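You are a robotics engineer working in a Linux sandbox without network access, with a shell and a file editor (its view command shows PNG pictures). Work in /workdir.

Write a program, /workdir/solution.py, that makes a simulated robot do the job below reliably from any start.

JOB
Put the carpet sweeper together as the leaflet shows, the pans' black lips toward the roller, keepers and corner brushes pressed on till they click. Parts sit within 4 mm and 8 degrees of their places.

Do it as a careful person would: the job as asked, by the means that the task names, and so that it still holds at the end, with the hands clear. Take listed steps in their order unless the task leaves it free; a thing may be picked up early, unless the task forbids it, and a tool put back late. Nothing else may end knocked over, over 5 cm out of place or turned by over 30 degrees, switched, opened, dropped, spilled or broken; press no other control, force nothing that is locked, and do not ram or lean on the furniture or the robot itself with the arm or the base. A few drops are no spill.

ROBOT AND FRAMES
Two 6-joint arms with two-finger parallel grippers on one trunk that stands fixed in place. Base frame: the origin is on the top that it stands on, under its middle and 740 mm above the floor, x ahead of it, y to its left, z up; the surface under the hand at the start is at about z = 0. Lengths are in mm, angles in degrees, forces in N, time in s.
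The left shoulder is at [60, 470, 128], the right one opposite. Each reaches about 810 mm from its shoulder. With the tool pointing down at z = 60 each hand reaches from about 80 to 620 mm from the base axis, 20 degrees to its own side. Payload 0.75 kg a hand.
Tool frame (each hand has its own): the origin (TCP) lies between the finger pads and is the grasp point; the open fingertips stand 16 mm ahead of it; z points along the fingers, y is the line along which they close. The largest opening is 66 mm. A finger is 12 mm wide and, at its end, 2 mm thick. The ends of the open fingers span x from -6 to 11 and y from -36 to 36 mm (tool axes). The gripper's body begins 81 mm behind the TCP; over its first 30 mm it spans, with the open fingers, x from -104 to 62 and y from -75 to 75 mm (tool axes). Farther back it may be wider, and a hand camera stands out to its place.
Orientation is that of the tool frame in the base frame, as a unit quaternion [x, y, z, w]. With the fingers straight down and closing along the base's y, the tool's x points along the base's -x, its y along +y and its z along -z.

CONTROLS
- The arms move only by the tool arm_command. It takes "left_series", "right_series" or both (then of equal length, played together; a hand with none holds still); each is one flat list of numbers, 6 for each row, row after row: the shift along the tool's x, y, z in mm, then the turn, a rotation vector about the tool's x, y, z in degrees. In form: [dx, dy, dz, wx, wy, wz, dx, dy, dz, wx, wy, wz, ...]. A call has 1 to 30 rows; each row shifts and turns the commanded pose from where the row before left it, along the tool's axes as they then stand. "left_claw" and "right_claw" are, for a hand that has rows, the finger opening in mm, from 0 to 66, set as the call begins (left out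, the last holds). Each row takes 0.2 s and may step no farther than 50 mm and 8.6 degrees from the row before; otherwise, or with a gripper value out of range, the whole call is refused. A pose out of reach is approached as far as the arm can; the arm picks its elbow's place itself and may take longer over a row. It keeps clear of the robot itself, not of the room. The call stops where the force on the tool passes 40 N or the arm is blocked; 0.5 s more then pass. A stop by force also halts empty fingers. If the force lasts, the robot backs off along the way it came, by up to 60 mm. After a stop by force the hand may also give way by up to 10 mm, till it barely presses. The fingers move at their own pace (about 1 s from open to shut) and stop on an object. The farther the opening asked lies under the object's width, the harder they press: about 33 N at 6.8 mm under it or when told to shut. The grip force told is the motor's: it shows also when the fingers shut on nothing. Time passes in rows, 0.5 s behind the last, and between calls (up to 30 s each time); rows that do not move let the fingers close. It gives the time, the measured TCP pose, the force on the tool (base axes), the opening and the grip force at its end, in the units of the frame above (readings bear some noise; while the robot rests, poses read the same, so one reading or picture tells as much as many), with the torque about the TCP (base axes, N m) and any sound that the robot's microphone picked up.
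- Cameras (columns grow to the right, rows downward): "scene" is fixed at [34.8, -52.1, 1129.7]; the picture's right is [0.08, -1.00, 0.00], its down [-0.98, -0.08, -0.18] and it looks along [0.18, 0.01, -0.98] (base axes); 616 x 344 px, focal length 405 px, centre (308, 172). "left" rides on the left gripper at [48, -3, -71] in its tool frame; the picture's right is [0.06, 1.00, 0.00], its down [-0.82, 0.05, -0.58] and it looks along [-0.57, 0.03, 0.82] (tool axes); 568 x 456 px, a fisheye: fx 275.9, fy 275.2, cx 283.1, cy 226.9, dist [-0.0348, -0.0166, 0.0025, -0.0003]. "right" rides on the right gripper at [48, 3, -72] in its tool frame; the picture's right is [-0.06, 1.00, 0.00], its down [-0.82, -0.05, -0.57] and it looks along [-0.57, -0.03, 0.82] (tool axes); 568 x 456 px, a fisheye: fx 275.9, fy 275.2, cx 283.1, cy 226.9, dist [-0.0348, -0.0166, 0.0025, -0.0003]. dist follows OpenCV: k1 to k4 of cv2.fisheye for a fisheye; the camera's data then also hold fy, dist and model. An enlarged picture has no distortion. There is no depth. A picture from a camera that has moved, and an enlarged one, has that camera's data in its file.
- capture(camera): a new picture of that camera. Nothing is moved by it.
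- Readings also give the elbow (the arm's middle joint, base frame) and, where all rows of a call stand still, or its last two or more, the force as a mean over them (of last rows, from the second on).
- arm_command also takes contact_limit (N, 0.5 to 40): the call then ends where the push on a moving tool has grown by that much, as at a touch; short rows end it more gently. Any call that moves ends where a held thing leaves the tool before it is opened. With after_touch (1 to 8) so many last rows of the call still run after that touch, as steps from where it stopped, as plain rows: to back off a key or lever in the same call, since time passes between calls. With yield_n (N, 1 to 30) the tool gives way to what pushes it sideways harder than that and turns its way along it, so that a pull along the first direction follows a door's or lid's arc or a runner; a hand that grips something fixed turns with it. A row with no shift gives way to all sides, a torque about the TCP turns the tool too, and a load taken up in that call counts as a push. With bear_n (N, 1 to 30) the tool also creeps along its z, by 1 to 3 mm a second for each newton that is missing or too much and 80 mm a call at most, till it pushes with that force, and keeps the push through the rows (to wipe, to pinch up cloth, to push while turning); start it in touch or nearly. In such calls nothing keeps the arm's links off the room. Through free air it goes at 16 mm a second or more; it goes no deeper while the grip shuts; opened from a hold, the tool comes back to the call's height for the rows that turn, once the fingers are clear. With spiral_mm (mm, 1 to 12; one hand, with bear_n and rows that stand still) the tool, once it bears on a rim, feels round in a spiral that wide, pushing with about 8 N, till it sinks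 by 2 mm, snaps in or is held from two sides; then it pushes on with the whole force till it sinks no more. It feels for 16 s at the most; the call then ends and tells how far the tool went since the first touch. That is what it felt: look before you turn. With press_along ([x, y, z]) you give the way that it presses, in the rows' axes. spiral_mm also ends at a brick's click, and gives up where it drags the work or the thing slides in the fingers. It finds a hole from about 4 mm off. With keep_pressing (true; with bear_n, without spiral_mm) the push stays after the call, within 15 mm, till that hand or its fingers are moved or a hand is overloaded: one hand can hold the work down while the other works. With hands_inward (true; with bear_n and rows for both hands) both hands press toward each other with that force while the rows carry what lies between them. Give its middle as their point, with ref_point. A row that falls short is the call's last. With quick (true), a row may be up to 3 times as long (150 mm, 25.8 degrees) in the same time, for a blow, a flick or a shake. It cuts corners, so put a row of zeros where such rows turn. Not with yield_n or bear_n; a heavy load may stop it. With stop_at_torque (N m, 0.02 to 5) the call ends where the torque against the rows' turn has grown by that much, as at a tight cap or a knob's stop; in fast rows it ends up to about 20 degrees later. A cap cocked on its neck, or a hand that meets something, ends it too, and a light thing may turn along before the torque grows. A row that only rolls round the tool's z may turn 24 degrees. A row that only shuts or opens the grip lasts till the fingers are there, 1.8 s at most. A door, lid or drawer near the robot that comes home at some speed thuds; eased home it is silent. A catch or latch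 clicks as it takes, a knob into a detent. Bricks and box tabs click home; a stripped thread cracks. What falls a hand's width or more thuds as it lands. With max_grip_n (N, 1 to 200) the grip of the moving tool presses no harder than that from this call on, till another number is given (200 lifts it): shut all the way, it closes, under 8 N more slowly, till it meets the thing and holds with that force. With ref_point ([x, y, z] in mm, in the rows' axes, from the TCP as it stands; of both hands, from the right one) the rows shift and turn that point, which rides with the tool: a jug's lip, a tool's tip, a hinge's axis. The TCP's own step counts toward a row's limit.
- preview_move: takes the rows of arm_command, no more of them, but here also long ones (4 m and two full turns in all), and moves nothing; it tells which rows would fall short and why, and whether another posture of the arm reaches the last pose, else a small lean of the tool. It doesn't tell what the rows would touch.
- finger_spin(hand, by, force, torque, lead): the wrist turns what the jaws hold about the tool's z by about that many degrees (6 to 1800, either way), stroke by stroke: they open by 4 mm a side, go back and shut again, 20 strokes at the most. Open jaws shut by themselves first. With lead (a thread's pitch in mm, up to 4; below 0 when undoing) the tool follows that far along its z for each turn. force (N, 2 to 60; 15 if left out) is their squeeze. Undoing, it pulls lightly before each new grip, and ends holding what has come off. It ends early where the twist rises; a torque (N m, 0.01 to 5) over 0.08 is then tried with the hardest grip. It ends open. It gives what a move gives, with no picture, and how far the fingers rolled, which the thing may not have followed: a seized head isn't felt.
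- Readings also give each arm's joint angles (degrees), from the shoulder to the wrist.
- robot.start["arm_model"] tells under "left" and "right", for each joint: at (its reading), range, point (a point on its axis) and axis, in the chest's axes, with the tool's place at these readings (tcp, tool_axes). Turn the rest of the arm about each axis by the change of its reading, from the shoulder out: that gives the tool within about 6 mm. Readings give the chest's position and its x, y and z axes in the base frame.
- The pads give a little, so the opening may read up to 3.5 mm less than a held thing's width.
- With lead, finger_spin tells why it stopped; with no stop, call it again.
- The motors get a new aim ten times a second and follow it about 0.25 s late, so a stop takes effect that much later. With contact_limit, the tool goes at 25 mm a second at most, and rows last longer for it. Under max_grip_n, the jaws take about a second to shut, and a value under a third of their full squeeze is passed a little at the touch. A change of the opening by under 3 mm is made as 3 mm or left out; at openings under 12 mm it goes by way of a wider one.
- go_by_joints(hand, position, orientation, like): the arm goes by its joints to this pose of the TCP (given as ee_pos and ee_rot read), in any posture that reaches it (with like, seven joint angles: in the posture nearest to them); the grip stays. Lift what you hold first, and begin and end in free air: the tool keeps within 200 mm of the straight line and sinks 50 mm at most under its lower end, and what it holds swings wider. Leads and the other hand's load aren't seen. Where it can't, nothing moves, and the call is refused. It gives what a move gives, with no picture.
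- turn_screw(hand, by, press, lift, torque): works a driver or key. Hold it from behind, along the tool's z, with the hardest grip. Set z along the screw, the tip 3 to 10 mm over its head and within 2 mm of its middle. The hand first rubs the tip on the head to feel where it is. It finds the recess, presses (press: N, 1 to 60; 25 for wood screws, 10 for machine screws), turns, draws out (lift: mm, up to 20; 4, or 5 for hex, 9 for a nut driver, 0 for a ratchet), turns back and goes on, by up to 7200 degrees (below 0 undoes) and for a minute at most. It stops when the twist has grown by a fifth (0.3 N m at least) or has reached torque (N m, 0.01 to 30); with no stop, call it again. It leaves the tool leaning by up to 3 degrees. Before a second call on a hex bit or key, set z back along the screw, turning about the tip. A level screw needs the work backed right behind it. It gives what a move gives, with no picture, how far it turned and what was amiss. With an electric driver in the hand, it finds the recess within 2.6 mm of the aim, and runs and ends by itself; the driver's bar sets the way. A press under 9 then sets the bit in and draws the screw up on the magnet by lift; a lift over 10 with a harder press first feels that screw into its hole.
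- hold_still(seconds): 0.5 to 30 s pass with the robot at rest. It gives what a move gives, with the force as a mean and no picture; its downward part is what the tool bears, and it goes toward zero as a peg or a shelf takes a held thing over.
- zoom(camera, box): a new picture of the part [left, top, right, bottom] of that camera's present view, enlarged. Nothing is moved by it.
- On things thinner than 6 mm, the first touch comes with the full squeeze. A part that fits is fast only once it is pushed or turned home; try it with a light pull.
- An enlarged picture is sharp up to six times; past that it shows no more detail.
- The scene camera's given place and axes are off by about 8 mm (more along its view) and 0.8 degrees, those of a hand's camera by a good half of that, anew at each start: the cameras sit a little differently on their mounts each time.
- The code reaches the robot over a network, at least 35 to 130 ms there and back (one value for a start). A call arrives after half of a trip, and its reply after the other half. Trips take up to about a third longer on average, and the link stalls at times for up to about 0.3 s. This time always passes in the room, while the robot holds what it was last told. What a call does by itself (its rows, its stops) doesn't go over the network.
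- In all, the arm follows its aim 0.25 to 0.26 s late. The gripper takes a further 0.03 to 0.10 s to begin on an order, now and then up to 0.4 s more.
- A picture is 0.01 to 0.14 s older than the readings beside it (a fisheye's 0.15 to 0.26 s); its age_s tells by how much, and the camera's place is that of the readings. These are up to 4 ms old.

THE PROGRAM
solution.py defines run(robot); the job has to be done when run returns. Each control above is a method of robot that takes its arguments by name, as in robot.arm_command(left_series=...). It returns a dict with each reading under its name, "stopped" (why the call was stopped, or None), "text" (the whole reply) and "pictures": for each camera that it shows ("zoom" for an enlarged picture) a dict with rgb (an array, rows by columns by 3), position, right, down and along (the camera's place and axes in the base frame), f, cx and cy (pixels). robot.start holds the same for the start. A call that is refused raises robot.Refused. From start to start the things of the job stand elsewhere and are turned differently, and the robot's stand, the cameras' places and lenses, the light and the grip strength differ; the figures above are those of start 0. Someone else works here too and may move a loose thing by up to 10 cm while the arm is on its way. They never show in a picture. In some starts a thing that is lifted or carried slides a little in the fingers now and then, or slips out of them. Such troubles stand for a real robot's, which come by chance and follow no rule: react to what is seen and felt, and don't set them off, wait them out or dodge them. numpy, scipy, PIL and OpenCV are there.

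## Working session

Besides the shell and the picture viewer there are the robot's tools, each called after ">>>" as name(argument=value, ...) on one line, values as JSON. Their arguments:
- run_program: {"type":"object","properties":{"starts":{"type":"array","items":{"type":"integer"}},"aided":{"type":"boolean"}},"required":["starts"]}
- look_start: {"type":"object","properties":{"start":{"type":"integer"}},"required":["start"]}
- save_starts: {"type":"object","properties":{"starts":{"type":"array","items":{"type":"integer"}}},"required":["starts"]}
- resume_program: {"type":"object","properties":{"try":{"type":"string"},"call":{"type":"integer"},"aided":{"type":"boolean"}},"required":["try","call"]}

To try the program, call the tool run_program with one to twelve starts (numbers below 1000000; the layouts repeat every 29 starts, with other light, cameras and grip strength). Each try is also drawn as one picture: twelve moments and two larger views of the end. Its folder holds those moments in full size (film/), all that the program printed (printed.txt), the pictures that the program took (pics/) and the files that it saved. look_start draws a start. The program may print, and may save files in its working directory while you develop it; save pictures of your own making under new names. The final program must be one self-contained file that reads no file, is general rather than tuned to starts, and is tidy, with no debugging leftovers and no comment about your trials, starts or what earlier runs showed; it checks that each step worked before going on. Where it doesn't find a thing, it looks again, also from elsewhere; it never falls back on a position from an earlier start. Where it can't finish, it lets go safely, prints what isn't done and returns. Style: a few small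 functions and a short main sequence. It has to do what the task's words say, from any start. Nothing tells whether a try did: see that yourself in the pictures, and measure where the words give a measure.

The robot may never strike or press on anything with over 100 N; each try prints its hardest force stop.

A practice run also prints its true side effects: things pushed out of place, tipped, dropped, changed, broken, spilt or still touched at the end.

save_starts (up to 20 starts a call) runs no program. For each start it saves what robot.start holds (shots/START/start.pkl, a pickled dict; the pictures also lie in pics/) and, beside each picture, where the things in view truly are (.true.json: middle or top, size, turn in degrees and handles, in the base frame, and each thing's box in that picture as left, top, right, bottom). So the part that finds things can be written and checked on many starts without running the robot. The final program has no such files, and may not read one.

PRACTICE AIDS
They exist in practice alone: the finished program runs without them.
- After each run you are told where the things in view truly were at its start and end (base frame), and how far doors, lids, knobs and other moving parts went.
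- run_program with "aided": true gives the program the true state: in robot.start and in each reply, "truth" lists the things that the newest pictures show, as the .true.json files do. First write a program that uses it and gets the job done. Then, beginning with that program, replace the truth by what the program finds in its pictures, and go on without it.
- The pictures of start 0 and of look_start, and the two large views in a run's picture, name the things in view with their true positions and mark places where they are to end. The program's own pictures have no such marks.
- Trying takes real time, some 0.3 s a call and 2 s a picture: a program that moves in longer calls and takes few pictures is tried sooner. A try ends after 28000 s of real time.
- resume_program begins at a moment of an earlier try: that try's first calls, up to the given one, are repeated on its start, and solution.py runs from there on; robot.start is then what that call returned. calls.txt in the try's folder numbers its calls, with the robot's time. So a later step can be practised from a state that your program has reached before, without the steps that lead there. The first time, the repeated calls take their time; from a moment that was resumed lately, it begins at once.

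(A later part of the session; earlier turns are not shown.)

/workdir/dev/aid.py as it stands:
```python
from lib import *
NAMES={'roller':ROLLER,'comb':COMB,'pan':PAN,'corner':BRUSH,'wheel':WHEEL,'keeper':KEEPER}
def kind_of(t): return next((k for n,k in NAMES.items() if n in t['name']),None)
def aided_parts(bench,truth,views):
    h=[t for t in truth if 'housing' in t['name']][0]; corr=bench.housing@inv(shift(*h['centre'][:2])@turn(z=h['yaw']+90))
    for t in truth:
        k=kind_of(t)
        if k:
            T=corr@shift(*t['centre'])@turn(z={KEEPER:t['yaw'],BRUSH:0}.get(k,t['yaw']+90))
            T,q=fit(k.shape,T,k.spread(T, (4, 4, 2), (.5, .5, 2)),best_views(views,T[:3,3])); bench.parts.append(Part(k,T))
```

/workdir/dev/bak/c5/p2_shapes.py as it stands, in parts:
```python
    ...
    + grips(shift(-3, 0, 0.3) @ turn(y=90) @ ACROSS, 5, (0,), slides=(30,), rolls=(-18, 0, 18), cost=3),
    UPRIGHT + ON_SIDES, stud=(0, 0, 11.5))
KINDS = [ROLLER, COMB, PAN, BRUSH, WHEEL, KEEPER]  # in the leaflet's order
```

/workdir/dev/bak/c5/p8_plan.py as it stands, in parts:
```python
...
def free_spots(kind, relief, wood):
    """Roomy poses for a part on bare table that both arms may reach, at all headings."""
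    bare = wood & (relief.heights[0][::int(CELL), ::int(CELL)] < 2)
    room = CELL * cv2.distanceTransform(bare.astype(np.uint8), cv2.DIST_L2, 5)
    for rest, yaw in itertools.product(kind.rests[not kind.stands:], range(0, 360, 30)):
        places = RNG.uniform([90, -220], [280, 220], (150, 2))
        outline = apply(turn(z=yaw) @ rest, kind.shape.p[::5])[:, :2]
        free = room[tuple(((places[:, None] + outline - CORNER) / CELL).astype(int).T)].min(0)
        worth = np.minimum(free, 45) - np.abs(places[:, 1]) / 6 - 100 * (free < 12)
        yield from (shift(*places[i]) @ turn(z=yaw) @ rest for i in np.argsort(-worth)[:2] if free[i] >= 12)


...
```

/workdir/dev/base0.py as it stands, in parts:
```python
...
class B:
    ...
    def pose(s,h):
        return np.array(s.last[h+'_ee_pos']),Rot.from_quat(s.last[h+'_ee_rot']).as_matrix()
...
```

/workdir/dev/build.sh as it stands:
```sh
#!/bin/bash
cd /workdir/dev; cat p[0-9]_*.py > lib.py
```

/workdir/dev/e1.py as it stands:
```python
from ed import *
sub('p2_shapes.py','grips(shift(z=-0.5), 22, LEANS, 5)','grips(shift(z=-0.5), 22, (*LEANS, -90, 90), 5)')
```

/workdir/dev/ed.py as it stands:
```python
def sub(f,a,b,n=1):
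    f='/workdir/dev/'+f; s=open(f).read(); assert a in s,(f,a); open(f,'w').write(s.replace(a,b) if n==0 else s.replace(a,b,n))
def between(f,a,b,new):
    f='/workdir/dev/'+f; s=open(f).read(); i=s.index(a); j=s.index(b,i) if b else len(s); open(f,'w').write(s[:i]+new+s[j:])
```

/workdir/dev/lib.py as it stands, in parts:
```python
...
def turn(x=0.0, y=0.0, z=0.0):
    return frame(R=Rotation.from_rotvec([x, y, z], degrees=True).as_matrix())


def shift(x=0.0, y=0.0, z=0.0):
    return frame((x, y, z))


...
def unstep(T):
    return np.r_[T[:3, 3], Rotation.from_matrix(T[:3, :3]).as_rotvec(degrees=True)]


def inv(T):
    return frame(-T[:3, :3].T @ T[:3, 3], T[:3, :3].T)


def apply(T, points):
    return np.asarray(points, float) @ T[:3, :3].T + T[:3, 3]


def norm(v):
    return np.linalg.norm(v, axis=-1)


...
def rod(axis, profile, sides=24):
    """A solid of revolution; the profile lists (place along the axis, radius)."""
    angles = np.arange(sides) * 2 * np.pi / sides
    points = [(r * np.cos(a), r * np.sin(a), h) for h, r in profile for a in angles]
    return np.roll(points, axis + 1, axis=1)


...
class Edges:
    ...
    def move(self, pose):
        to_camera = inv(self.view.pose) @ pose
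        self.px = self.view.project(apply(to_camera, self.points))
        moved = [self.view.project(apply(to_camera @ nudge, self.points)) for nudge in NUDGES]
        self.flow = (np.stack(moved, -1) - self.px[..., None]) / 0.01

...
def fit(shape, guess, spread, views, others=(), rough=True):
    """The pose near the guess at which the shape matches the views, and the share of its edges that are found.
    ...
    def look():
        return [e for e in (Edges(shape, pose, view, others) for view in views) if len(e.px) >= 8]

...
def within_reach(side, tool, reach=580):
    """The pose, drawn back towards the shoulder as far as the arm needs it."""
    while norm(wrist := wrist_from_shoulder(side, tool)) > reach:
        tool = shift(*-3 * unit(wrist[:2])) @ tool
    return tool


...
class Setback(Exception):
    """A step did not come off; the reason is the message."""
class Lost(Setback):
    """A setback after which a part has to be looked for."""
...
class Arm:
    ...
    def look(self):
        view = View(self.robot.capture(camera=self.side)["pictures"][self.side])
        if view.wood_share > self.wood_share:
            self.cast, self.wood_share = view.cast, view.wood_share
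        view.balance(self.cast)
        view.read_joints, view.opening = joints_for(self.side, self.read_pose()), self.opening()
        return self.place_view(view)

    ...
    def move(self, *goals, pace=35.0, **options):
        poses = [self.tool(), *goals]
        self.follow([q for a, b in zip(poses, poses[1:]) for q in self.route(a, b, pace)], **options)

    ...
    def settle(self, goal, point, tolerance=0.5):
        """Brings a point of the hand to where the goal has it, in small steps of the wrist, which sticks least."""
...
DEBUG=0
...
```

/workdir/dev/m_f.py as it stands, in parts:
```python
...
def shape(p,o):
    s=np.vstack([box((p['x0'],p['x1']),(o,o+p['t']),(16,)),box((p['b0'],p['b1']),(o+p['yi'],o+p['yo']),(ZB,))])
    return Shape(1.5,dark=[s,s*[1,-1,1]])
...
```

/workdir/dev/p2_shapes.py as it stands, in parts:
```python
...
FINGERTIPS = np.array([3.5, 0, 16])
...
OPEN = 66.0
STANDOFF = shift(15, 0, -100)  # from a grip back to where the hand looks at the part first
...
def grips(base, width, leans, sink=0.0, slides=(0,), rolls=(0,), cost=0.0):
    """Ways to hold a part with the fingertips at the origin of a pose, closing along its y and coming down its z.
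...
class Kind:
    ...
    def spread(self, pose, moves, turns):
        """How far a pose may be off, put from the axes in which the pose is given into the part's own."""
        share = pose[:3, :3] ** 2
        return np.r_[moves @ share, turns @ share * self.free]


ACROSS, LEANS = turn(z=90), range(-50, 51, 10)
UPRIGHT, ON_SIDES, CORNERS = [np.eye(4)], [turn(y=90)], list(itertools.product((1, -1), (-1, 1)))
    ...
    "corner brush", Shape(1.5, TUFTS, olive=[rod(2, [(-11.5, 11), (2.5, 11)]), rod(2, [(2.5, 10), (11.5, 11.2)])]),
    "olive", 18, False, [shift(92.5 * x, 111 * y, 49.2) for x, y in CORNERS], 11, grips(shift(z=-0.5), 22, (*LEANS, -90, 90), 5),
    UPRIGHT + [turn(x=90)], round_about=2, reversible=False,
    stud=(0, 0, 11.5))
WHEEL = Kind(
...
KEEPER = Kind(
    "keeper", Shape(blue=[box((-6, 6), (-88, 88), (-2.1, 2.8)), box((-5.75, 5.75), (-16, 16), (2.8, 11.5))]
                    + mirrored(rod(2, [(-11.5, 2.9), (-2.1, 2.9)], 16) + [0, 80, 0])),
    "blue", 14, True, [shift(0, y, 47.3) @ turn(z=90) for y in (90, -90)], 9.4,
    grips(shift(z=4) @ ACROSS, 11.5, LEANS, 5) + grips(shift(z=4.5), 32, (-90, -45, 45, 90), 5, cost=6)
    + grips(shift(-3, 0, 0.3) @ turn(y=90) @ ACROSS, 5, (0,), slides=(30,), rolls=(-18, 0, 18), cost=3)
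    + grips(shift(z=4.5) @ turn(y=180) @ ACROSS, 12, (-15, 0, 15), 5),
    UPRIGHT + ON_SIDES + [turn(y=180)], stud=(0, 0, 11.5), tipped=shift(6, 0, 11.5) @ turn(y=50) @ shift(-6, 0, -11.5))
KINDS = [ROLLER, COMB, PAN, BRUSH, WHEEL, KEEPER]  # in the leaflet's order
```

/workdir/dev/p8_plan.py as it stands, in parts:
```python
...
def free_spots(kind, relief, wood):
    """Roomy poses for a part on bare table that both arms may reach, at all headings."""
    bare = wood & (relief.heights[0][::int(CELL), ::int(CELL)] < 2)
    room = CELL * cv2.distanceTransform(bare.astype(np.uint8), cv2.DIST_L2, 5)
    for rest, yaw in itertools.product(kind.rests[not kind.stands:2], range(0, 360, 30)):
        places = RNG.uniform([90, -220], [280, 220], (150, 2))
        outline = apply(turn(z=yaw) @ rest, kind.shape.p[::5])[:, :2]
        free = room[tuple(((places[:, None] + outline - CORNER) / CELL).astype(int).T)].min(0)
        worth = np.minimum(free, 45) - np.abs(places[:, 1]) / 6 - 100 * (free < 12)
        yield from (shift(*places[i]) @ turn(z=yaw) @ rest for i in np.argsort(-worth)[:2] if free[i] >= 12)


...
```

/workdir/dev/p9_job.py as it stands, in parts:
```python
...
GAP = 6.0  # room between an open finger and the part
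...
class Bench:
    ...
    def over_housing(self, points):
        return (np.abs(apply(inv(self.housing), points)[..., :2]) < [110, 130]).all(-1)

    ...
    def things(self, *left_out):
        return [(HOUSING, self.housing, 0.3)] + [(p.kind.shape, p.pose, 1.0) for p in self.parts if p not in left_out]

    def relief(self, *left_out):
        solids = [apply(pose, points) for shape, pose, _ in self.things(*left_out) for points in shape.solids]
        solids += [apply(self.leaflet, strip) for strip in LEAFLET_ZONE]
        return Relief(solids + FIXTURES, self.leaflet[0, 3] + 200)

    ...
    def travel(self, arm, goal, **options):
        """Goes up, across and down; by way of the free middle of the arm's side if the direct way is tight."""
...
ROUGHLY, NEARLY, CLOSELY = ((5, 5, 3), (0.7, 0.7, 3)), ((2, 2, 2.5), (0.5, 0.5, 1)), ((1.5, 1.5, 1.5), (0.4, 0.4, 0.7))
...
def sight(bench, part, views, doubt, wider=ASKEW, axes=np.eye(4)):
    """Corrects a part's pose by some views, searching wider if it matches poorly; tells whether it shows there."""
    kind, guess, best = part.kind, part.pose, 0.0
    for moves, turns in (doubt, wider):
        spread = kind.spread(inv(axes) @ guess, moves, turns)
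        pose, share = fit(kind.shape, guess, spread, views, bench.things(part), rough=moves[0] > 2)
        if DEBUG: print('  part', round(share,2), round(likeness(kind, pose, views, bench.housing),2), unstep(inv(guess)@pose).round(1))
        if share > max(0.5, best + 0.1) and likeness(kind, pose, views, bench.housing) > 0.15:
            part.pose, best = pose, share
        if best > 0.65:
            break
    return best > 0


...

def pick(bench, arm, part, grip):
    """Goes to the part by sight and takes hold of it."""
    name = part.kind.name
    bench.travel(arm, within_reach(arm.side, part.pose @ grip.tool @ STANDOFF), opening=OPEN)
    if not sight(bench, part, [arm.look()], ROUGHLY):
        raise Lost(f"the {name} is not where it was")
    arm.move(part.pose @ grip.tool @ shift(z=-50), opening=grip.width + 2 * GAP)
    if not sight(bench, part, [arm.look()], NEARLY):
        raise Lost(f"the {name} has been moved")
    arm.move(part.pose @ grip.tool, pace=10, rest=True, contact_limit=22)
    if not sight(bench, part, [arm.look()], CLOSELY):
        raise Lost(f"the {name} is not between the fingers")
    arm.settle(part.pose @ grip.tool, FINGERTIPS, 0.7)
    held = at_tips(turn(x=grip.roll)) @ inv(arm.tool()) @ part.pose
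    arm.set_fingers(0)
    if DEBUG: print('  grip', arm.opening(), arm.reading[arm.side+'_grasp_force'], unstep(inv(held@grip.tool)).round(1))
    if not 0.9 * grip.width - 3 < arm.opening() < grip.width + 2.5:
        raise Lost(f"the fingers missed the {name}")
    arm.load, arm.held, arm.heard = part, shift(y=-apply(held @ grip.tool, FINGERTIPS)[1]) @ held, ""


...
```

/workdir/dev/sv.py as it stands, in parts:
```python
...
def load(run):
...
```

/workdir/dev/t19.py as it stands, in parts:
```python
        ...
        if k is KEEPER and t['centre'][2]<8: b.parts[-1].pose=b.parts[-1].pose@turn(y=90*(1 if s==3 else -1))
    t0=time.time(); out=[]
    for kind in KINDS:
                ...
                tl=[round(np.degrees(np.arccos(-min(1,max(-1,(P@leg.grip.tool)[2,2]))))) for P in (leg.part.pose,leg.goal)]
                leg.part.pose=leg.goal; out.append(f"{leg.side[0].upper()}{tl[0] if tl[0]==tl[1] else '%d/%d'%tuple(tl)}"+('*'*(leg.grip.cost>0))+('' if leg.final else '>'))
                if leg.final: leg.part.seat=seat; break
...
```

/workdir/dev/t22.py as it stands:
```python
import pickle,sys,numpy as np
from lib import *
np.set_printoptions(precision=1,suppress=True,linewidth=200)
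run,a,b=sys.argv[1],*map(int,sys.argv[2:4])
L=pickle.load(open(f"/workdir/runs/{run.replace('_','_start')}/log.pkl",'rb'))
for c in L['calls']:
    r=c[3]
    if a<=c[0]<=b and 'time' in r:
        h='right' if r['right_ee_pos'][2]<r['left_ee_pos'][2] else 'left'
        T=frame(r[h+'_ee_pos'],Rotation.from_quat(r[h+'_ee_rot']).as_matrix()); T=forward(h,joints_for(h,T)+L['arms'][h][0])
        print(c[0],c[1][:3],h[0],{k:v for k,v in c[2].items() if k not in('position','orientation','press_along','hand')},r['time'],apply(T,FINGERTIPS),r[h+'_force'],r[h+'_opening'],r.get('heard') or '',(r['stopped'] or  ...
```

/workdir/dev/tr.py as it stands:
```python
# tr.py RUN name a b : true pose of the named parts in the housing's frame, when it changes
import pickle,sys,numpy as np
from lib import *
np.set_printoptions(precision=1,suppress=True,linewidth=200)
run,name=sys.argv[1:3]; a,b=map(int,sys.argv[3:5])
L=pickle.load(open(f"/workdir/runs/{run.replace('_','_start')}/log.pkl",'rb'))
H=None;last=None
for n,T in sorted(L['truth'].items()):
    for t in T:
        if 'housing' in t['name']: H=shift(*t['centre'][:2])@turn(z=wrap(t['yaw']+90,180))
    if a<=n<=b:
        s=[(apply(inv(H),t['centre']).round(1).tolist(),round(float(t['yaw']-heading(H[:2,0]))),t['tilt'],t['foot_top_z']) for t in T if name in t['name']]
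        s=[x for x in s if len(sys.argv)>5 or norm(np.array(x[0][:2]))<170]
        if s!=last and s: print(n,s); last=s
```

```bash
cd /workdir/dev; export OMP_NUM_THREADS=1 OPENBLAS_NUM_THREADS=1; python - <<'E'
import pickle,glob,numpy as np
for run in sorted(glob.glob('/workdir/runs/0[12]*_*/log.pkl')):
    L=pickle.load(open(run,'rb'))
    for c in L['calls']:
        r=c[3]
        if 'left the tool' in (r.get('stopped') or '') or 'thud' in (r.get('heard') or ''):
            h='left' if 'left hand' in (r['stopped'] or '') else 'right'
            print(run[14:-8],c[0],(r['stopped'] or '')[:50],r.get('heard'),r[h+'_ee_pos'],r[h+'_force'])
E
python tr.py 025_3 wheel 0 1020 all | awk 'NR>0' | cut -c1-260 | grep -n . | sed -n 1,3p; grep -B12 "left the tool" ../runs/025_start3/out.txt | cut -c1-150;  grep -B6 "left the tool" ../runs/025_start2/out.txt | cut -c1-150
```

```text
1:0 [([-30.0, -208.7, 31.0], -93, 11, [2.0, 60.0]), ([-33.3, -272.6, 31.0], -93, 11, [2.0, 60.0]), ([-36.7, -336.5, 31.0], -93, 11, [2.0, 60.0]), ([-40.0, -400.5, 31.0], -93, 11, [2.0, 60.0])]
2:116 [([-30.0, -209.7, 31.0], -93, 11, [2.0, 60.0]), ([-33.4, -273.6, 31.0], -93, 11, [2.0, 60.0]), ([-36.7, -337.5, 31.0], -93, 11, [2.0, 60.0]), ([-40.1, -401.5, 31.0], -93, 11, [2.0, 60.0])]
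3:167 [([-30.1, -210.7, 31.0], -93, 11, [2.0, 60.0]), ([-33.4, -274.6, 31.0], -93, 11, [2.0, 60.0]), ([-36.8, -338.5, 31.0], -93, 11, [2.0, 60.0]), ([-40.1, -402.5, 31.0], -93, 11, [2.0, 60.0])]
  part 0.71 0.75 [ 0.   0.3  0.3 -0.2  0.   0.1]
  grip 14.2 26.9 [ 0.5  0.  -0.3 -0.4 -0.   0. ]
  held 0.77 [ 0.1  0.1  0.3 -0.3  0.  -0. ] 14.2
  down [ 0.1  1.6  0.2  0.1 -0.1  0.1] [0.1, -3.9, 4.5]
  part 0.71 0.93 [ 0.1 -0.2 -0.2 -0.1  0.   0.1]
wheel 3 845
 plan left 0 cost 0.3 0.3 0.0 to [273. 105.  38.   0.   0.   3.]
  part 0.79 0.92 [ 0.2 -1.4  0.1 -0.1  0.  -0. ]
  part 0.83 0.94 [-0.3 -0.5 -1.5  0.   0.  -0.3]
  part 0.78 0.93 [0.3 0.5 1.1 0.1 0.  0.1]
  grip 14.2 27.4 [-0.3 -0.  -0.4  0.  -0.   0. ]
  HEARD thud
  setback stopped in row 17 (left hand): the held thing left the tool; the commanded pose is now the measured one
wheel: stopped in row 17 (left hand): the held thing left the tool; the commanded pose is now the measured one; trying again
 plan left 22 cost 4.1 2.6 0.0 to [240. 113.  49.  -0.  -0.  -1.]
  part 0.88 0.77 [ 1.9  3.2  2.2  0.1 -0.1  0. ]
  part 0.84 0.77 [-1.3 -1.7  4.4  0.  -0.1 -0. ]
  part 0.91 0.72 [-0.4 -0.9  1.5  0.1  0.1 -0. ]
  grip 20.6 33.1 [-0.5 -0.1 -0.2  0.2  0.   0.1]
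  HEARD pop
  setback stopped in row 27 (left hand): the held thing left the tool; the commanded pose is now the measured one
corner brush: stopped in row 27 (left hand): the held thing left the tool; the commanded pose is now the measured one; trying again
--
  part 0.76 0.64 [-0.4  0.2  1.   0.1 -0.3  0. ]
  grip 20.6 32.9 [ 0.7 -0.  -1.  -0.   0.1 -0.1]
  held 0.74 [ 1.8  0.2  1.1 -0.1 -0.8  0. ] 20.6
  housing 0.2 [ 0.7 -9.   1.1  0.3  0.1  0.4]
  housing 0.35 [-29.  -13.3  -1.8  -0.   -0.1   3.3]
  HEARD thud
  setback stopped in row 30 (left hand): the held thing left the tool; the commanded pose is now the measured one
corner brush: stopped in row 30 (left hand): the held thing left the tool; the commanded pose is now the measured one; trying againTraceback (most recent call last):
  File "<stdin>", line 4, in <module>
TypeError: tuple indices must be integers or slices, not str
```

```bash
cd /workdir/dev; export OMP_NUM_THREADS=1 OPENBLAS_NUM_THREADS=1; python - <<'E'
import pickle,glob,numpy as np
for run in sorted(glob.glob('/workdir/runs/02*_*/log.pkl')):
    L=pickle.load(open(run,'rb'))
    for c in L['calls']:
        r=c[3]
        if isinstance(r,dict) and ('left the tool' in (r.get('stopped') or '') or 'thud' in (r.get('heard') or '')):
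            h='left' if 'left hand' in (r['stopped'] or '') else 'right'
            print(run[14:-8],c[0],(r['stopped'] or '')[:50],r.get('heard'),r[h+'_ee_pos'],r[h+'_force'])
E
python tr.py 025_3 wheel 852 900 all | cut -c1-260; python t22.py 025_3 852 866
```

```text
025_start2 686 stopped in row 27 (left hand): the held thing left pop [255.2, 114.1, 112.6] [0.0, 0.8, -1.0]
025_start2 892 stopped in row 30 (left hand): the held thing left thud [333.9, 355.8, 228.8] [0.4, 0.0, 0.7]
025_start3 857 stopped in row 17 (left hand): the held thing left thud [264.0, 205.5, 161.1] [0.8, -0.8, 0.3]
027_start2 806 stopped in row 5 (left hand): the held thing left  None [81.2, 302.9, 64.0] [0.3, 0.3, -2.7]
852 [([-51.9, -111.4, 36.0], -90, 11, [7.0, 65.0]), ([51.2, -111.8, 36.0], 90, 11, [7.0, 65.0]), ([-218.7, 49.5, 25.0], -123, 11, [-5.0, 54.0]), ([52.9, 111.4, 36.0], 90, 34, [1.0, 71.0])]
855 [([-51.9, -111.4, 36.0], -90, 11, [7.0, 65.0]), ([51.2, -111.8, 36.0], 90, 11, [7.0, 65.0]), ([-219.8, 48.6, 25.0], -123, 12, [-6.0, 55.0]), ([52.9, 111.4, 36.0], 90, 34, [1.0, 71.0])]
856 [([-51.9, -111.4, 36.0], -90, 11, [7.0, 65.0]), ([51.2, -111.8, 36.0], 90, 11, [7.0, 65.0]), ([-220.7, 49.6, 70.0], -123, 12, [39.0, 100.0]), ([52.9, 111.4, 36.0], 90, 34, [1.0, 71.0])]
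857 [([-51.9, -111.4, 36.0], -90, 11, [7.0, 65.0]), ([51.2, -111.8, 36.0], 90, 11, [7.0, 65.0]), ([-61.3, 187.5, 27.0], -64, 44, [-11.0, 64.0]), ([52.9, 111.4, 36.0], 90, 34, [1.0, 71.0])]
852 arm l {} 1387.5 [107.8  33.3  37.9] [-0.3, 0.3, 1.0] 25.7  
854 arm l {} 1389.1 [109.1  33.5  38. ] [0.1, -0.4, -1.0] 25.7  
855 arm l {'left_claw': 0.0} 1390.1 [107.3  34.   38.1] [0.1, 0.8, -0.2] 14.2  
856 arm l {} 1391.8 [106.   34.5  83.2] [0.3, -0.7, -2.2] 14.2  
857 arm l {} 1396.3 [266.4 204.2 146.7] [0.8, -0.8, 0.3] 0.0 thud stopped in row 17 (l
858 go_ l {} 1397.0 [266.4 204.4 144.6] [0.4, 0.2, 0.9] 0.0  
859 arm l {'left_claw': 12.0} 1398.4 [266.8 205.4 143.9] [0.5, -0.8, 1.3] 11.9  
860 arm l {} 1399.8 [265.9 206.2 175.8] [1.3, 0.3, -1.8] 11.9  
861 arm r {'left_claw': 66.0} 1401.0 [ 297.1 -470.   225.5] [0.2, -1.5, 0.4] 66.0  
862 arm r {'left_claw': 66.0} 1404.1 [ 297.1 -469.9  225.4] [-0.7, -0.9, -0.3] 66.0  
864 arm l {'left_claw': 66.0} 1411.0 [462.6 332.1 226.9] [-3.3, 2.0, -1.4] 65.7  
865 arm l {'left_claw': 66.0} 1413.3 [464.6 305.  227.1] [-0.2, -0.4, -0.7] 65.7  
```

```bash
cd /workdir/dev; export OMP_NUM_THREADS=1 OPENBLAS_NUM_THREADS=1; python - <<'E'
from ed import *
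sub('p2_shapes.py','rod(2, [(-11.5, 2.9), (-2.1, 2.9)], 16)','rod(2, [(-11.5, 2), (-2.1, 2.7)], 16)')
sub('p2_shapes.py','UPRIGHT + ON_SIDES + [turn(y=180)], stud','UPRIGHT + ON_SIDES, stud')
sub('p8_plan.py','kind.rests[not kind.stands:2]','kind.rests[not kind.stands:]')
sub('p2_shapes.py','''    "olive", 18, False, [shift(92.5 * x, 111 * y, 49.2) for x, y in CORNERS], 11, grips(shift(z=-0.5), 22, (*LEANS, -90, 90), 5),
    UPRIGHT + [turn(x=90)], round_about=2, reversible=False,
    stud=(0, 0, 11.5))''','''    "olive", 18, False, [shift(92.5 * x, 111 * y, 49.2) for x, y in CORNERS], 11,
    grips(shift(z=-0.5), 22, (*LEANS, -90, 90), 5) + grips(turn(y=180), 22, (-45, 0, 45), 5, cost=3),
    UPRIGHT + [turn(x=90)], round_about=2, reversible=False, stud=(0, 0, 11.5))''')
sub('p9_job.py','''    kind, guess, best = part.kind, part.pose, 0.0
''','''    kind, guess, best = part.kind, part.pose, 0.0
    least = 0.15 if bench.over_housing(guess[:3, 3]) else 0.3
''')
sub('p9_job.py','bench.housing) > 0.15:','bench.housing) > least:')
sub('p9_job.py','''        solids = [apply(pose, points) for shape, pose, _ in self.things(*left_out) for points in shape.solids]
''','''        solids = [apply(pose, points) for shape, pose, _ in self.things(*left_out) for points in shape.solids]
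''')
between('p9_job.py','def pick(','    arm.settle(part.pose @ grip.tool','''def which_way_up(bench, part, view):
    """Takes the part to lie upside down if the view fits that clearly better."""
    poses = part.pose, part.pose @ turn(y=180)
    shares = [fit(part.kind.shape, pose, part.kind.spread(pose, *ROUGHLY), [view], bench.things(part))[1] for pose in poses]
    if DEBUG: print('  way up', np.round(shares, 2))
    part.pose = poses[int(shares[0] < min(0.8, shares[1] - 0.06))]


def pick(bench, arm, part, grip):
    """Goes to the part by sight and takes hold of it."""
    def aim(view, doubt, failure):
        if not sight(bench, part, [view], doubt):
            raise Lost(f"the {name} {failure}")
        if norm(unstep(inv(planned) @ part.pose)[3:]) > 12:
            raise Setback(f"the {name} lies otherwise than it seemed")
        return part.pose @ grip.tool

    name, planned = part.kind.name, part.pose
    bench.travel(arm, within_reach(arm.side, planned @ grip.tool @ STANDOFF), opening=OPEN)
    view = arm.look()
    if part.kind.stud:
        which_way_up(bench, part, view)
    arm.move(aim(view, ROUGHLY, "is not where it was") @ shift(z=-50), opening=grip.width + 2 * GAP)
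    arm.move(aim(arm.look(), NEARLY, "has been moved"), pace=10, rest=True, contact_limit=22)
    arm.settle(aim(arm.look(), CLOSELY, "is not between the fingers"), FINGERTIPS, 0.7)
''')
sub('p9_job.py','''    arm.settle(part.pose @ grip.tool, FINGERTIPS, 0.7)
''','')
E
./build.sh; python - <<'E'
s=open('/workdir/dev/t19.py').read()
s=s.replace("    t0=time.time()","        if k is KEEPER and t['tilt']>150: b.parts[-1].pose=b.parts[-1].pose@turn(y=180)\n        if k is KEEPER and t['tilt']==72: b.parts[-1].pose=b.parts[-1].pose@turn(y=72)\n    t0=time.time()").replace("leg.part.pose=leg.goal;","leg.part.pose=leg.landing;")
open('/workdir/dev/t19.py','w').write(s)
E
(python t19.py 0 2 4 6 8 10 12 14 16 18 20 22 24 26 28 > out_a.txt &  python t19.py 1 3 5 7 9 11 13 15 17 19 21 23 25 27 > out_b.txt; wait); cat out_a.txt out_b.txt | sort -n
```

```text
0 | ro L10 | co L20 L10 | pa R20 R10 | co R10 R0>L10 R10 R30 | wh R0 R0>L0 R0 R0>L0 | ke L0 L10>R0 9
1 | ro L0 | co L10 L10 | pa R20 R10 | co R10 L30 R0 R30 | wh R0 R0>L0 R0 R0>L0 | ke L10 R0 6
2 | ro L0 | co L10 L10 | pa R20 R0 | co R10 R0>L10 R10 R20 | wh R0 R0>L0 R0 R0>L0 | ke L0 L10>R0 7
3 | ro L0 | co L10 L10 | pa R20 R10 | co R10 R0>L10 R10 R20 | wh R0 R0>L0 R0 R0>L0 | ke L10 L18*>R0*>R45* 9
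4 | ro L0 | co L20 L10 | pa R20 R10 | co R10 R0>L10 R10 R30 | wh R0 R0>L0 R0 R0>L0 | ke L0 L18/0*>L45* 5
5 | ro L0 | co L20 L10 | pa R20 R10 | co R10 L30 R0 R20 | wh R0 R0>L0 R0 R0>L0 | ke L0 L0>R0 4
6 | ro L0 | co L0 L0 | pa R20 R10 | co R0 L10 R0 R30 | wh R0 R0>L0 R0 R0>L0 | ke L10 L10 4
7 | ro L0 | co L10 L10 | pa R20 R0 | co R10 L10 R10 L20 | wh R0/15 R0>L0 R0 R0>L0 | ke L0 L20 5
8 | ro L0 | co L20 L10 | pa R20 R10 | co R10 L10 R0 R20 | wh R0 R0>L0 R0 R0>L0 | ke L0 L0>R0 4
9 | ro L0 | co L20 L10 | pa R20 R10 | co R10 L10 R10 R20 | wh R0 R0>L0 R0 R0>L0 | ke L0 L15/42>R45* 4
10 | ro L0 | co L0 L0 | pa R20 R10 | co R0 R0>L0 R10 R30 | wh R0 R0>L0 R0 R0>L0 | ke L0 L30 5
11 | ro L20 | co L30 L30 | pa R0 R0 | co R0 R20 R10 R10 | wh R0 R0/15 R0 R0 | ke L20 L0>R0 2
12 | ro L0 | co L10 L10 | pa R20 R10 | co R10 L20 R0 R30 | wh R0 R0>L0 R0 R0>L0 | ke L0 L10>R0 4
13 | ro L0>R0 | co L40 L30 | pa R10 R0 | co R0 R20 R0 R10 | wh R0 R0/30 R0 R0/15 | ke L20 R20 4
14 | ro L0 | co L10 L10 | pa R30 R10 | co R10 R0>L0 R0 R30 | wh R0/15 R0>L0 R0 R0>L0 | ke L0 L10>R10 5
15 | ro L20 | co L30 L20 | pa R0 R0 | co R0 R20 R10 R10 | wh R0 R0/30 R0 R0/15 | ke L10 L0>R0 2
16 | ro L0 | co L20 L10 | pa R20 R10 | co R10 R0>L10 R10 R30 | wh R0 R0>L0 R0 R0>L0 | ke L0 L20>R0 5
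17 | ro L10 | co L20 L20 | pa R0 R0 | co R0 R20 R20 R20 | wh R0 R0/15 R15/0 R15 | ke L10 L10>R10 2
18 | ro L0 | co L10 L10 | pa R20 R0 | co R0 L10 R10 R20 | wh R0 R0>L0 R0 R0>L0 | ke L0 L0>R0 3
19 | ro L0 | co L10 L0 | pa R20 R10 | co R10 L10 R0 R30 | wh R0 R0>L0 R0 R0>L0 | ke L0 L30 4
20 | ro L10 | co L20 L20 | pa R20 R10 | co R10 L30 R0 R20 | wh R0 R0>L0 R0 R0/30 | ke L0 L0>R0 3
21 | ro L0 | co L10 L10 | pa R20 R0 | co R10 L10 R0 R20 | wh R0 R0>L0 R0 R0>L0 | ke L0 L10>R0 3
22 | ro L0 | co L20 L20 | pa R20 R0 | co R10 R10>L10 R10 R20 | wh R0 R0>L0 R0 R0/30 | ke L0 L10>R0 4
23 | ro L0 | co L10 L0 | pa R30 R20 | co R10 L10 R0 R40 | wh R0/15 R0>L0 R0 R0>L0 | ke L0 L20 4
24 | ro L20 | co L30 L30 | pa R0 R0 | co R10 R20 R10 R20 | wh R0 R0/15 R0 R15 | ke L10 L0>R0 3
25 | ro L0 | co L0 L0 | pa R20 R10 | co R10 L10 R0 R30 | wh R0 R0>L0 R0 R0>L0 | ke L0 L20 3
26 | ro L0 | co L10 L0 | pa R20 R0 | co R10 R0>L0 R10 R30 | wh R0 R0>L15/0 R0 R0>L15/0 | ke L0 R10 4
27 | ro L20 | co L30 L30 | pa R0 R0 | co R0 R20 R10 R10 | wh R0 R0/15 R0 R0/15 | ke L20 L0>R0 2
28 | ro L0 | co L10 L0 | pa R30 R20 | co R10 L20 R0 R30 | wh R0/15 R0>L0 R0 R0>L0 | ke L0 L45* 4
```

```bash
cd /workdir/dev; cat > ends.py <<'E'
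# ends.py RUNPREFIX: last true poses in the housing frame -> worst errors
import pickle,sys,glob,numpy as np
from lib import *
import aid
for run in sorted(glob.glob('/workdir/runs/'+sys.argv[1]+'*')):
    print(run[14:], open(run+'/out.txt').read().splitlines()[-1][:100])
E
cat ../solution.py
```

```text
import sys; sys.path.insert(0,'/workdir/dev')
import hooks,lib,traceback
lib.DEBUG=1; lib.checkpoint=hooks.checkpoint
def run(robot):
    hooks.drive(lib,robot)
```

>>> run_program(starts=[9,2,4], aided=true)

```text
start 9: the program ran to its end; ended at 1583 s after 901 calls; force stops 0; side effects: none; picture: runs/028_start9/film.png
truly, at the start (base frame, mm): carpet sweeper housing middle [338.0, -5.0, 24.0], turned -90.0 degrees; brush roller middle [468.0, 300.0, 29.0], turned -90.0 degrees; sweeper comb middle [403.0, 300.0, 31.0], turned -90.0 degrees; dust pan middle [286.0, -511.0, 26.0], turned -169.0 degrees; sweeper wheel middle [309.0, -214.0, 31.0], turned -90.0 degrees; sweeper wheel middle [309.0, -278.0, 31.0], turned -90.0 degrees; sweeper comb middle [358.0, 300.0, 31.0], turned -90.0 degrees; dust pan middle [388.0, -310.0, 30.0], turned -90.0 degrees; sweeper wheel middle [309.0, -342.0, 31.0], turned -90.0 degrees; sweeper wheel middle [309.0, -406.0, 31.0], turned -90.0 degrees; axle keeper middle [223.0, 168.0, 15.0], turned 106.0 degrees; corner brush middle [500.0, -95.0, 12.0], turned 96.0 degrees; corner brush middle [200.0, -164.0, 12.0], turned -5.0 degrees; axle keeper middle [185.0, 326.0, 12.0], turned -14.0 degrees; corner brush middle [136.0, -44.0, 12.0], turned 134.0 degrees; corner brush middle [152.0, -301.0, 12.0], turned -16.0 degrees
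truly, at the end (base frame, mm): carpet sweeper housing middle [338.0, -5.0, 24.0], turned -90.0 degrees; brush roller middle [338.0, -7.0, 38.0], turned -90.0 degrees; sweeper comb middle [308.0, -6.0, 35.0], turned -90.0 degrees; dust pan middle [266.0, -6.0, 31.0], turned 90.0 degrees; sweeper wheel middle [390.0, -117.0, 36.0], turned 89.0 degrees; sweeper wheel middle [286.0, -116.0, 36.0], turned -90.0 degrees; sweeper comb middle [368.0, -6.0, 35.0], turned 90.0 degrees; dust pan middle [410.0, -6.0, 31.0], turned -90.0 degrees; sweeper wheel middle [286.0, 106.0, 36.0], turned 90.0 degrees; sweeper wheel middle [390.0, 105.0, 36.0], turned 91.0 degrees; axle keeper middle [338.0, 85.0, 48.0], turned 90.0 degrees; corner brush middle [245.0, 106.0, 50.0], turned 126.0 degrees; corner brush middle [431.0, -116.0, 50.0], turned 92.0 degrees; axle keeper middle [249.0, -78.0, 57.0], turned 48.0 degrees; corner brush middle [430.0, 106.0, 50.0], turned 153.0 degrees; corner brush middle [246.0, -116.0, 50.0], turned -64.0 degrees
keeper: stopped in row 2 (right hand): the held thing left the tool; the commanded pose is now the measured on
keeper: the fingers missed the keeper; trying again
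keeper: the fingers missed the keeper; trying again
keeper: the fingers missed the keeper; trying again
keeper: the fingers missed the keeper; trying again
keeper: the fingers missed the keeper; trying again
keeper: stopped in row 9 (right hand): the held thing left the tool; the commanded pose is now the measured on
Stopped: a keeper was not found
Not done: keeper 2
 901 calls

start 2: the program ran to its end; ended at 1255 s after 753 calls; force stops 0; side effects: none; picture: runs/028_start2/film.png
truly, at the start (base frame, mm): carpet sweeper housing middle [332.0, 2.0, 24.0], turned -91.0 degrees; brush roller middle [467.0, 300.0, 29.0], turned -90.0 degrees; sweeper comb middle [403.0, 300.0, 31.0], turned -90.0 degrees; dust pan middle [476.0, -341.0, 30.0], turned -91.0 degrees; sweeper wheel middle [309.0, -214.0, 31.0], turned -90.0 degrees; sweeper wheel middle [309.0, -278.0, 31.0], turned -90.0 degrees; sweeper comb middle [358.0, 300.0, 31.0], turned -90.0 degrees; dust pan middle [35.0, -261.0, 26.0], turned 107.0 degrees; sweeper wheel middle [309.0, -342.0, 31.0], turned -90.0 degrees; sweeper wheel middle [309.0, -406.0, 31.0], turned -90.0 degrees; axle keeper middle [207.0, 187.0, 15.0], turned -90.0 degrees; corner brush middle [314.0, -480.0, 12.0], turned -22.0 degrees; corner brush middle [486.0, -68.0, 12.0], turned -156.0 degrees; axle keeper middle [66.0, 299.0, 12.0], turned -7.0 degrees; corner brush middle [156.0, -197.0, 12.0], turned -84.0 degrees; corner brush middle [217.0, -383.0, 16.0], turned 61.0 degrees
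truly, at the end (base frame, mm): carpet sweeper housing middle [316.0, -28.0, 24.0], turned -97.0 degrees; brush roller middle [316.0, -26.0, 38.0], turned 82.0 degrees; sweeper comb middle [285.0, -25.0, 35.0], turned -97.0 degrees; dust pan middle [245.0, -18.0, 31.0], turned 83.0 degrees; sweeper wheel middle [381.0, 75.0, 36.0], turned 83.0 degrees; sweeper wheel middle [278.0, 90.0, 36.0], turned -97.0 degrees; sweeper comb middle [346.0, -33.0, 35.0], turned 83.0 degrees; dust pan middle [386.0, -36.0, 31.0], turned -97.0 degrees; sweeper wheel middle [249.0, -131.0, 36.0], turned 83.0 degrees; sweeper wheel middle [353.0, -144.0, 36.0], turned -97.0 degrees; axle keeper middle [327.0, 61.0, 48.0], turned -98.0 degrees; corner brush middle [422.0, 70.0, 50.0], turned 70.0 degrees; corner brush middle [238.0, 94.0, 50.0], turned -74.0 degrees; axle keeper middle [304.0, -118.0, 48.0], turned 82.0 degrees; corner brush middle [393.0, -150.0, 50.0], turned -76.0 degrees; corner brush middle [209.0, -126.0, 50.0], turned -27.0 degrees
roller: stopped in row 12 (left hand): the held thing left the tool; the commanded pose is now the measured on
The sweeper is put together.
 753 calls

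start 4: the program ran to its end; ended at 1046 s after 612 calls; force stops 0; side effects: none; picture: runs/028_start4/film.png
truly, at the start (base frame, mm): carpet sweeper housing middle [342.0, 10.0, 24.0], turned -94.0 degrees; brush roller middle [468.0, 300.0, 29.0], turned -90.0 degrees; sweeper comb middle [403.0, 300.0, 31.0], turned -90.0 degrees; dust pan middle [467.0, -346.0, 30.0], turned 92.0 degrees; sweeper wheel middle [309.0, -214.0, 31.0], turned -90.0 degrees; sweeper wheel middle [309.0, -278.0, 31.0], turned -90.0 degrees; sweeper comb middle [358.0, 300.0, 31.0], turned -90.0 degrees; dust pan middle [388.0, -310.0, 30.0], turned -90.0 degrees; sweeper wheel middle [309.0, -342.0, 31.0], turned -90.0 degrees; sweeper wheel middle [309.0, -406.0, 31.0], turned -90.0 degrees; axle keeper middle [130.0, 110.0, 12.0], turned 161.0 degrees; corner brush middle [132.0, -133.0, 12.0], turned 103.0 degrees; corner brush middle [226.0, -398.0, 16.0], turned 145.0 degrees; axle keeper middle [216.0, 375.0, 15.0], turned 173.0 degrees; corner brush middle [164.0, -270.0, 12.0], turned -83.0 degrees; corner brush middle [237.0, -491.0, 12.0], turned -107.0 degrees
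truly, at the end (base frame, mm): carpet sweeper housing middle [342.0, 10.0, 24.0], turned -94.0 degrees; brush roller middle [341.0, 8.0, 38.0], turned 86.0 degrees; sweeper comb middle [371.0, 7.0, 35.0], turned 86.0 degrees; dust pan middle [270.0, 15.0, 31.0], turned 86.0 degrees; sweeper wheel middle [297.0, 125.0, 36.0], turned -94.0 degrees; sweeper wheel middle [401.0, 116.0, 36.0], turned 87.0 degrees; sweeper comb middle [312.0, 11.0, 35.0], turned -94.0 degrees; dust pan middle [415.0, 6.0, 31.0], turned -94.0 degrees; sweeper wheel middle [386.0, -104.0, 36.0], turned 86.0 degrees; sweeper wheel middle [282.0, -98.0, 36.0], turned 86.0 degrees; axle keeper middle [348.0, 100.0, 48.0], turned -94.0 degrees; corner brush middle [426.0, -107.0, 50.0], turned 25.0 degrees; corner brush middle [242.0, -94.0, 50.0], turned 107.0 degrees; axle keeper middle [335.0, -80.0, 48.0], turned 86.0 degrees; corner brush middle [442.0, 114.0, 50.0], turned -136.0 degrees; corner brush middle [257.0, 127.0, 50.0], turned 83.0 degrees
The sweeper is put together.
 612 calls
```

```bash
cd /workdir/dev; export OMP_NUM_THREADS=1 OPENBLAS_NUM_THREADS=1; awk '/^keeper 1/{f=1} f' ../runs/028_start9/out.txt | head -70 | cut -c1-150; python tr.py 028_9 keeper 640 800 all | cut -c1-250 | sed 's/(\[0.0, 90.0, 48.0\], 90, 0, \[36.0, 59.0\]), //'
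```

```text
keeper 1 567
 plan left 6 cost 0.4 0.3 6.0 to [ 135.   30.   12.   -0.   -0. -150.]
  way up [0.95 0.94]
  part 0.95 0.86 [-0.4 -1.  -4.3 -0.1  0.1 -0.1]
  part 0.95 0.87 [-0.   0.  -0.3 -0.1  0.   0. ]
  part 0.95 0.85 [0.5 0.  0.2 0.  0.1 0.1]
  grip 10.7 33.0 [-0.1 -0.4 -0.1  0.6  0.4 -0.1]
  held 10.7
  part 0.93 0.83 [-0.1  0.2 -0.  -0.2 -0.   0.7]
  down [ 0.6  0.7 -1.6 -0.2 -0.   0.2] [-0.1, 2.3, 2.5]
  part 0.95 0.9 [ 0.1 -0.3  1.   0.1 -0.   0. ]
keeper 1 585
 plan right 5 cost 0.3 1.7 0.0 to [328. -94.  48.  -0.  -0.  90.]
  way up [0.95 0.97]
  part 0.95 0.89 [ 0.1  0.3 -0.1  0.1 -0.1 -0.2]
  part 0.93 0.87 [ 0.1  0.8  0.4  0.1 -0.3  0.1]
  part 0.85 0.8 [-0.5  0.8  0.3  0.  -0.1 -0.1]
  grip 10.2 33.0 [ 0.5 -0.5  0.6  0.  -0.2 -0.3]
  setback stopped in row 2 (right hand): the held thing left the tool; the commanded pose is now the measured one
keeper: stopped in row 2 (right hand): the held thing left the tool; the commanded pose is now the measured one; trying again
keeper 1 598
  housing 0.95 [-0.6 -0.1 -0.6  0.1  0.2  0. ]
leaflet 0.89 [522.  -5.  -1.]
 spot keeper 0.64 [134.0, 32.0, 14.0]
keeper 1 636
 plan right 16 cost 0.3 1.7 0.0 to [328. -95.  47.  -0.  -0.  90.]
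  way up [0.95 0.97]
  part 0.95 0.87 [-0.1 -1.8 -2.4  0.1  0.2 -0.3]
  part 0.95 0.9 [ 0.  -0.6 -1.1  0.1  0.2 -0. ]
  part 0.84 0.83 [ 0.5 -0.8  0.7 -0.1 -0.  -0. ]
  grip 0.0 25.1 [-0.4 -0.4 -0.6 -0.3  0.2 -0.1]
keeper: the fingers missed the keeper; trying again
keeper 1 647
  housing 0.94 [-0.5  0.4  0.2 -0.1 -0.   0. ]
leaflet 0.99 [522.  -5.  -1.]
 spot keeper 0.61 [134.0, 32.0, 13.0]
keeper 1 685
 plan right 6 cost 0.3 0.7 0.0 to [327. -94.  48.  -0.  -0.  90.]
  way up [0.95 0.95]
  part 0.95 0.87 [-0.3 -1.7 -2.1  0.   0.2 -0.3]
  part 0.92 0.89 [ 0.3 -0.1 -0.3  0.   0.1  0. ]
  part 0.85 0.81 [-0.2 -0.1  0.6  0.1  0.1  0. ]
  grip 0.0 25.0 [ 0.1  0.2 -0.3 -0.4 -0.4 -0.1]
keeper: the fingers missed the keeper; trying again
keeper 1 698
  housing 0.96 [ 0.5 -0.2  0.  -0.1  0.1 -0.2]
leaflet 0.86 [521.  -5.  -1.]
 spot keeper 0.74 [134.0, 31.0, 15.0]
keeper 1 736
 plan right 17 cost 0.3 0.7 0.0 to [327. -94.  48.  -0.  -0.  90.]
  way up [0.95 0.96]
  part 0.95 0.86 [ 0.4 -0.7 -3.7  0.1  0.3 -0. ]
  part 0.92 0.88 [ 0.2 -0.1 -0.1  0.1  0.2 -0. ]
  part 0.85 0.83 [ 0.6  0.   0.7  0.  -0.   0.1]
  grip 0.0 22.8 [ 0.6 -0.5 -0.5 -0.3  0.1  0.2]
keeper: the fingers missed the keeper; trying again
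keeper 1 749
  housing 0.95 [-0.7 -0.  -0.2  0.2  0.   0.2]
leaflet 0.99 [522.  -5.  -2.]
 spot keeper 0.49 [136.0, 34.0, 16.0]
keeper 1 787
 plan right 4 cost 0.6 2.0 0.0 to [327. -94.  47.  -0.  -0.  90.]
  way up [0.95 0.94]
  part 0.95 0.86 [-2.4 -1.6 -4.  -0.2 -0.  -0.1]
  part 0.94 0.88 [ 0.2  0.  -1.2  0.1 -0.2  0.1]
  part 0.83 0.8 [-0.   0.3  0.   0.   0.   0. ]
  grip 0.0 25.6 [-0.3  0.4  0.2 -0.  -0.2  0.3]
keeper: the fingers missed the keeper; trying again
keeper 1 798
  housing 0.95 [ 0.4  0.1  0.2 -0.  -0.  -0.1]
795 [([-197.0, 33.0, 12.0], 40, 180, [0.0, 23.0])]
```

```bash
cd /workdir/dev; export OMP_NUM_THREADS=1 OPENBLAS_NUM_THREADS=1; cat > hm.py <<'E'
# housing moves
import pickle,sys,glob,numpy as np
for run in sorted(glob.glob('/workdir/runs/'+sys.argv[1].replace('_','_start')+'*')):
    L=pickle.load(open(run+'/log.pkl','rb')); last=None; o=run[14:]
    for n,T in sorted(L['truth'].items()):
        for t in T:
            if 'housing' in t['name']:
                c=np.r_[t['centre'][:2],t['yaw']*2]
                if last is None or np.abs(c-last).max()>2.5: o+=f" {n}:{t['centre'][:2]},{t['yaw']}"; last=c
    print(o)
E
python hm.py 028; python hm.py 027; awk '/^roller 0/{f=1} f' ../runs/028_start2/out.txt | grep -v spot | head -50 | cut -c1-150;
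```

```text
028_start2 0:[332.0, 2.0],-91.0 87:[316.0, -29.0],-97.0
028_start4 0:[342.0, 10.0],-94.0
028_start9 0:[338.0, -5.0],-90.0
027_start2 0:[332.0, 2.0],-91.0
027_start28 0:[335.0, 48.0],-94.0
027_start3 0:[328.0, -4.0],-87.0
027_start53 0:[320.0, -113.0],-89.0
027_start63 0:[328.0, -11.0],-90.0 223:[324.0, -18.0],-88.0
027_start65 0:[337.0, 31.0],-90.0
027_start69 0:[329.0, -124.0],-87.0
027_start9 0:[338.0, -5.0],-90.0
roller 0 38
  housing 0.91 [-1.3  0.7 -1.4  0.2  0.1 -0. ]
leaflet 1.0 [530.  -4.  -1.]
roller 0 75
 plan left 5 cost 0.3 0.6 0.0 to [330.   2.  36.   0.   0.  -1.]
  part 0.9 0.62 [ 0.  -1.2 -1.3 -0.1 -0.   0.6]
  part 0.75 0.51 [ 0.4  0.3 -0.2  0.   0.  -0.2]
  part 0.71 0.39 [ 0.3  0.8 -0.  -0.  -0.   0.5]
  grip 39.8 32.8 [-0.6 -0.1  0.3  0.9  0.4 -0.1]
  setback stopped in row 12 (left hand): the held thing left the tool; the commanded pose is now the measured one
roller: stopped in row 12 (left hand): the held thing left the tool; the commanded pose is now the measured one; trying again
roller 0 91
  housing 0.5 [-12.1  -2.1   0.7  -0.    0.   -5.9]
  housing 0.95 [-15.2 -32.1   0.8  -0.   -0.1  -5.9]
leaflet 1.0 [531.  -4.  -1.]
  housing 0.89 [ 0.8  0.6  0.  -0.1  0.1  0.1]
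  housing 0.89 [-0.1 -1.4 -0.4 -0.1 -0.2  0. ]
  part 0.89 0.8 [-1.9 -3.4 -0.1  2.2  0.   0.6]
roller 0 132
 plan left 4 cost 0.6 0.8 0.0 to [314. -30.  37.   0.  -0.  -7.]
  part 0.71 0.74 [ 0.8  0.8 -0.9  0.1 -0.  -1.1]
  part 0.7 0.67 [ 0.9 -0.4 -0.3  0.1  0.   0.4]
  part 0.57 0.69 [-0.4 -0.8  0.8  0.   0.   0.8]
  part 0.6 0.67 [-0.9 -0.8  2.8  0.9 -0.   1.1]
  grip 40.5 32.7 [-0.3 -0.4  0.9  0.4 -0.1  0.1]
  held 40.5
  part 0.59 0.68 [-0.   0.   0.1 -0.  -0.   0.1]
  part 0.66 0.66 [ 0.2  0.   4.3  0.9 -0.   0.4]
  housing 0.9 [-0.1  0.5  0.9  0.  -0.1 -0. ]
  held 40.5
  part 0.69 0.69 [-0.   0.1  0.3  0.  -0.  -0. ]
  housing 0.91 [ 0.1 -0.1  1.8 -0.   0.1 -0. ]
  hover [ 0.2  0.4 12.7  0.3  0.1  0.2]
  down [ 0.1  0.6 -2.6  0.1 -0.   0.2] [1.1, -0.6, 1.9]
  held 40.5
  part 0.58 0.61 [-0.   0.   0.1  0.1 -0.   0.1]
  part 0.77 0.61 [ 0.  -0.1  6.2  0.4 -0.  -0.5]
  housing 0.96 [-0.2  0.4 -0.9 -0.   0.  -0.1]
  seat [-0.   1.   4.5  0.5 -0.  -0.3]
  held 40.5
  part 0.79 0.65 [ 0.1 -0.1 -0.   0.2 -0.   0. ]
  housing 0.93 [-0.1 -0.3 -0.3  0.  -0.   0. ]
  hover [ 0.3 -0.3 13.2 -0.1 -0.4 -0.1]
  down [ 0.   1.2  3.6  0.2 -0.2 -0.1] [0.0, 1.4, 9.6]
  held 40.5
  part 0.69 0.62 [-0.  -0.  -0.1  0.4 -0.   0. ]
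  housing 0.94 [-0.1 -0.2  0.2  0.  -0.   0.1]
  seat [-0.1  1.   3.3  0.6 -0.2 -0.2]
  housing 0.87 [ 0.4  0.2  0.2 -0.1 -0.2 -0.1]
  part 0.79 0.71 [ 0.  -2.1  0.9 -1.7 -0.   0.9]
```

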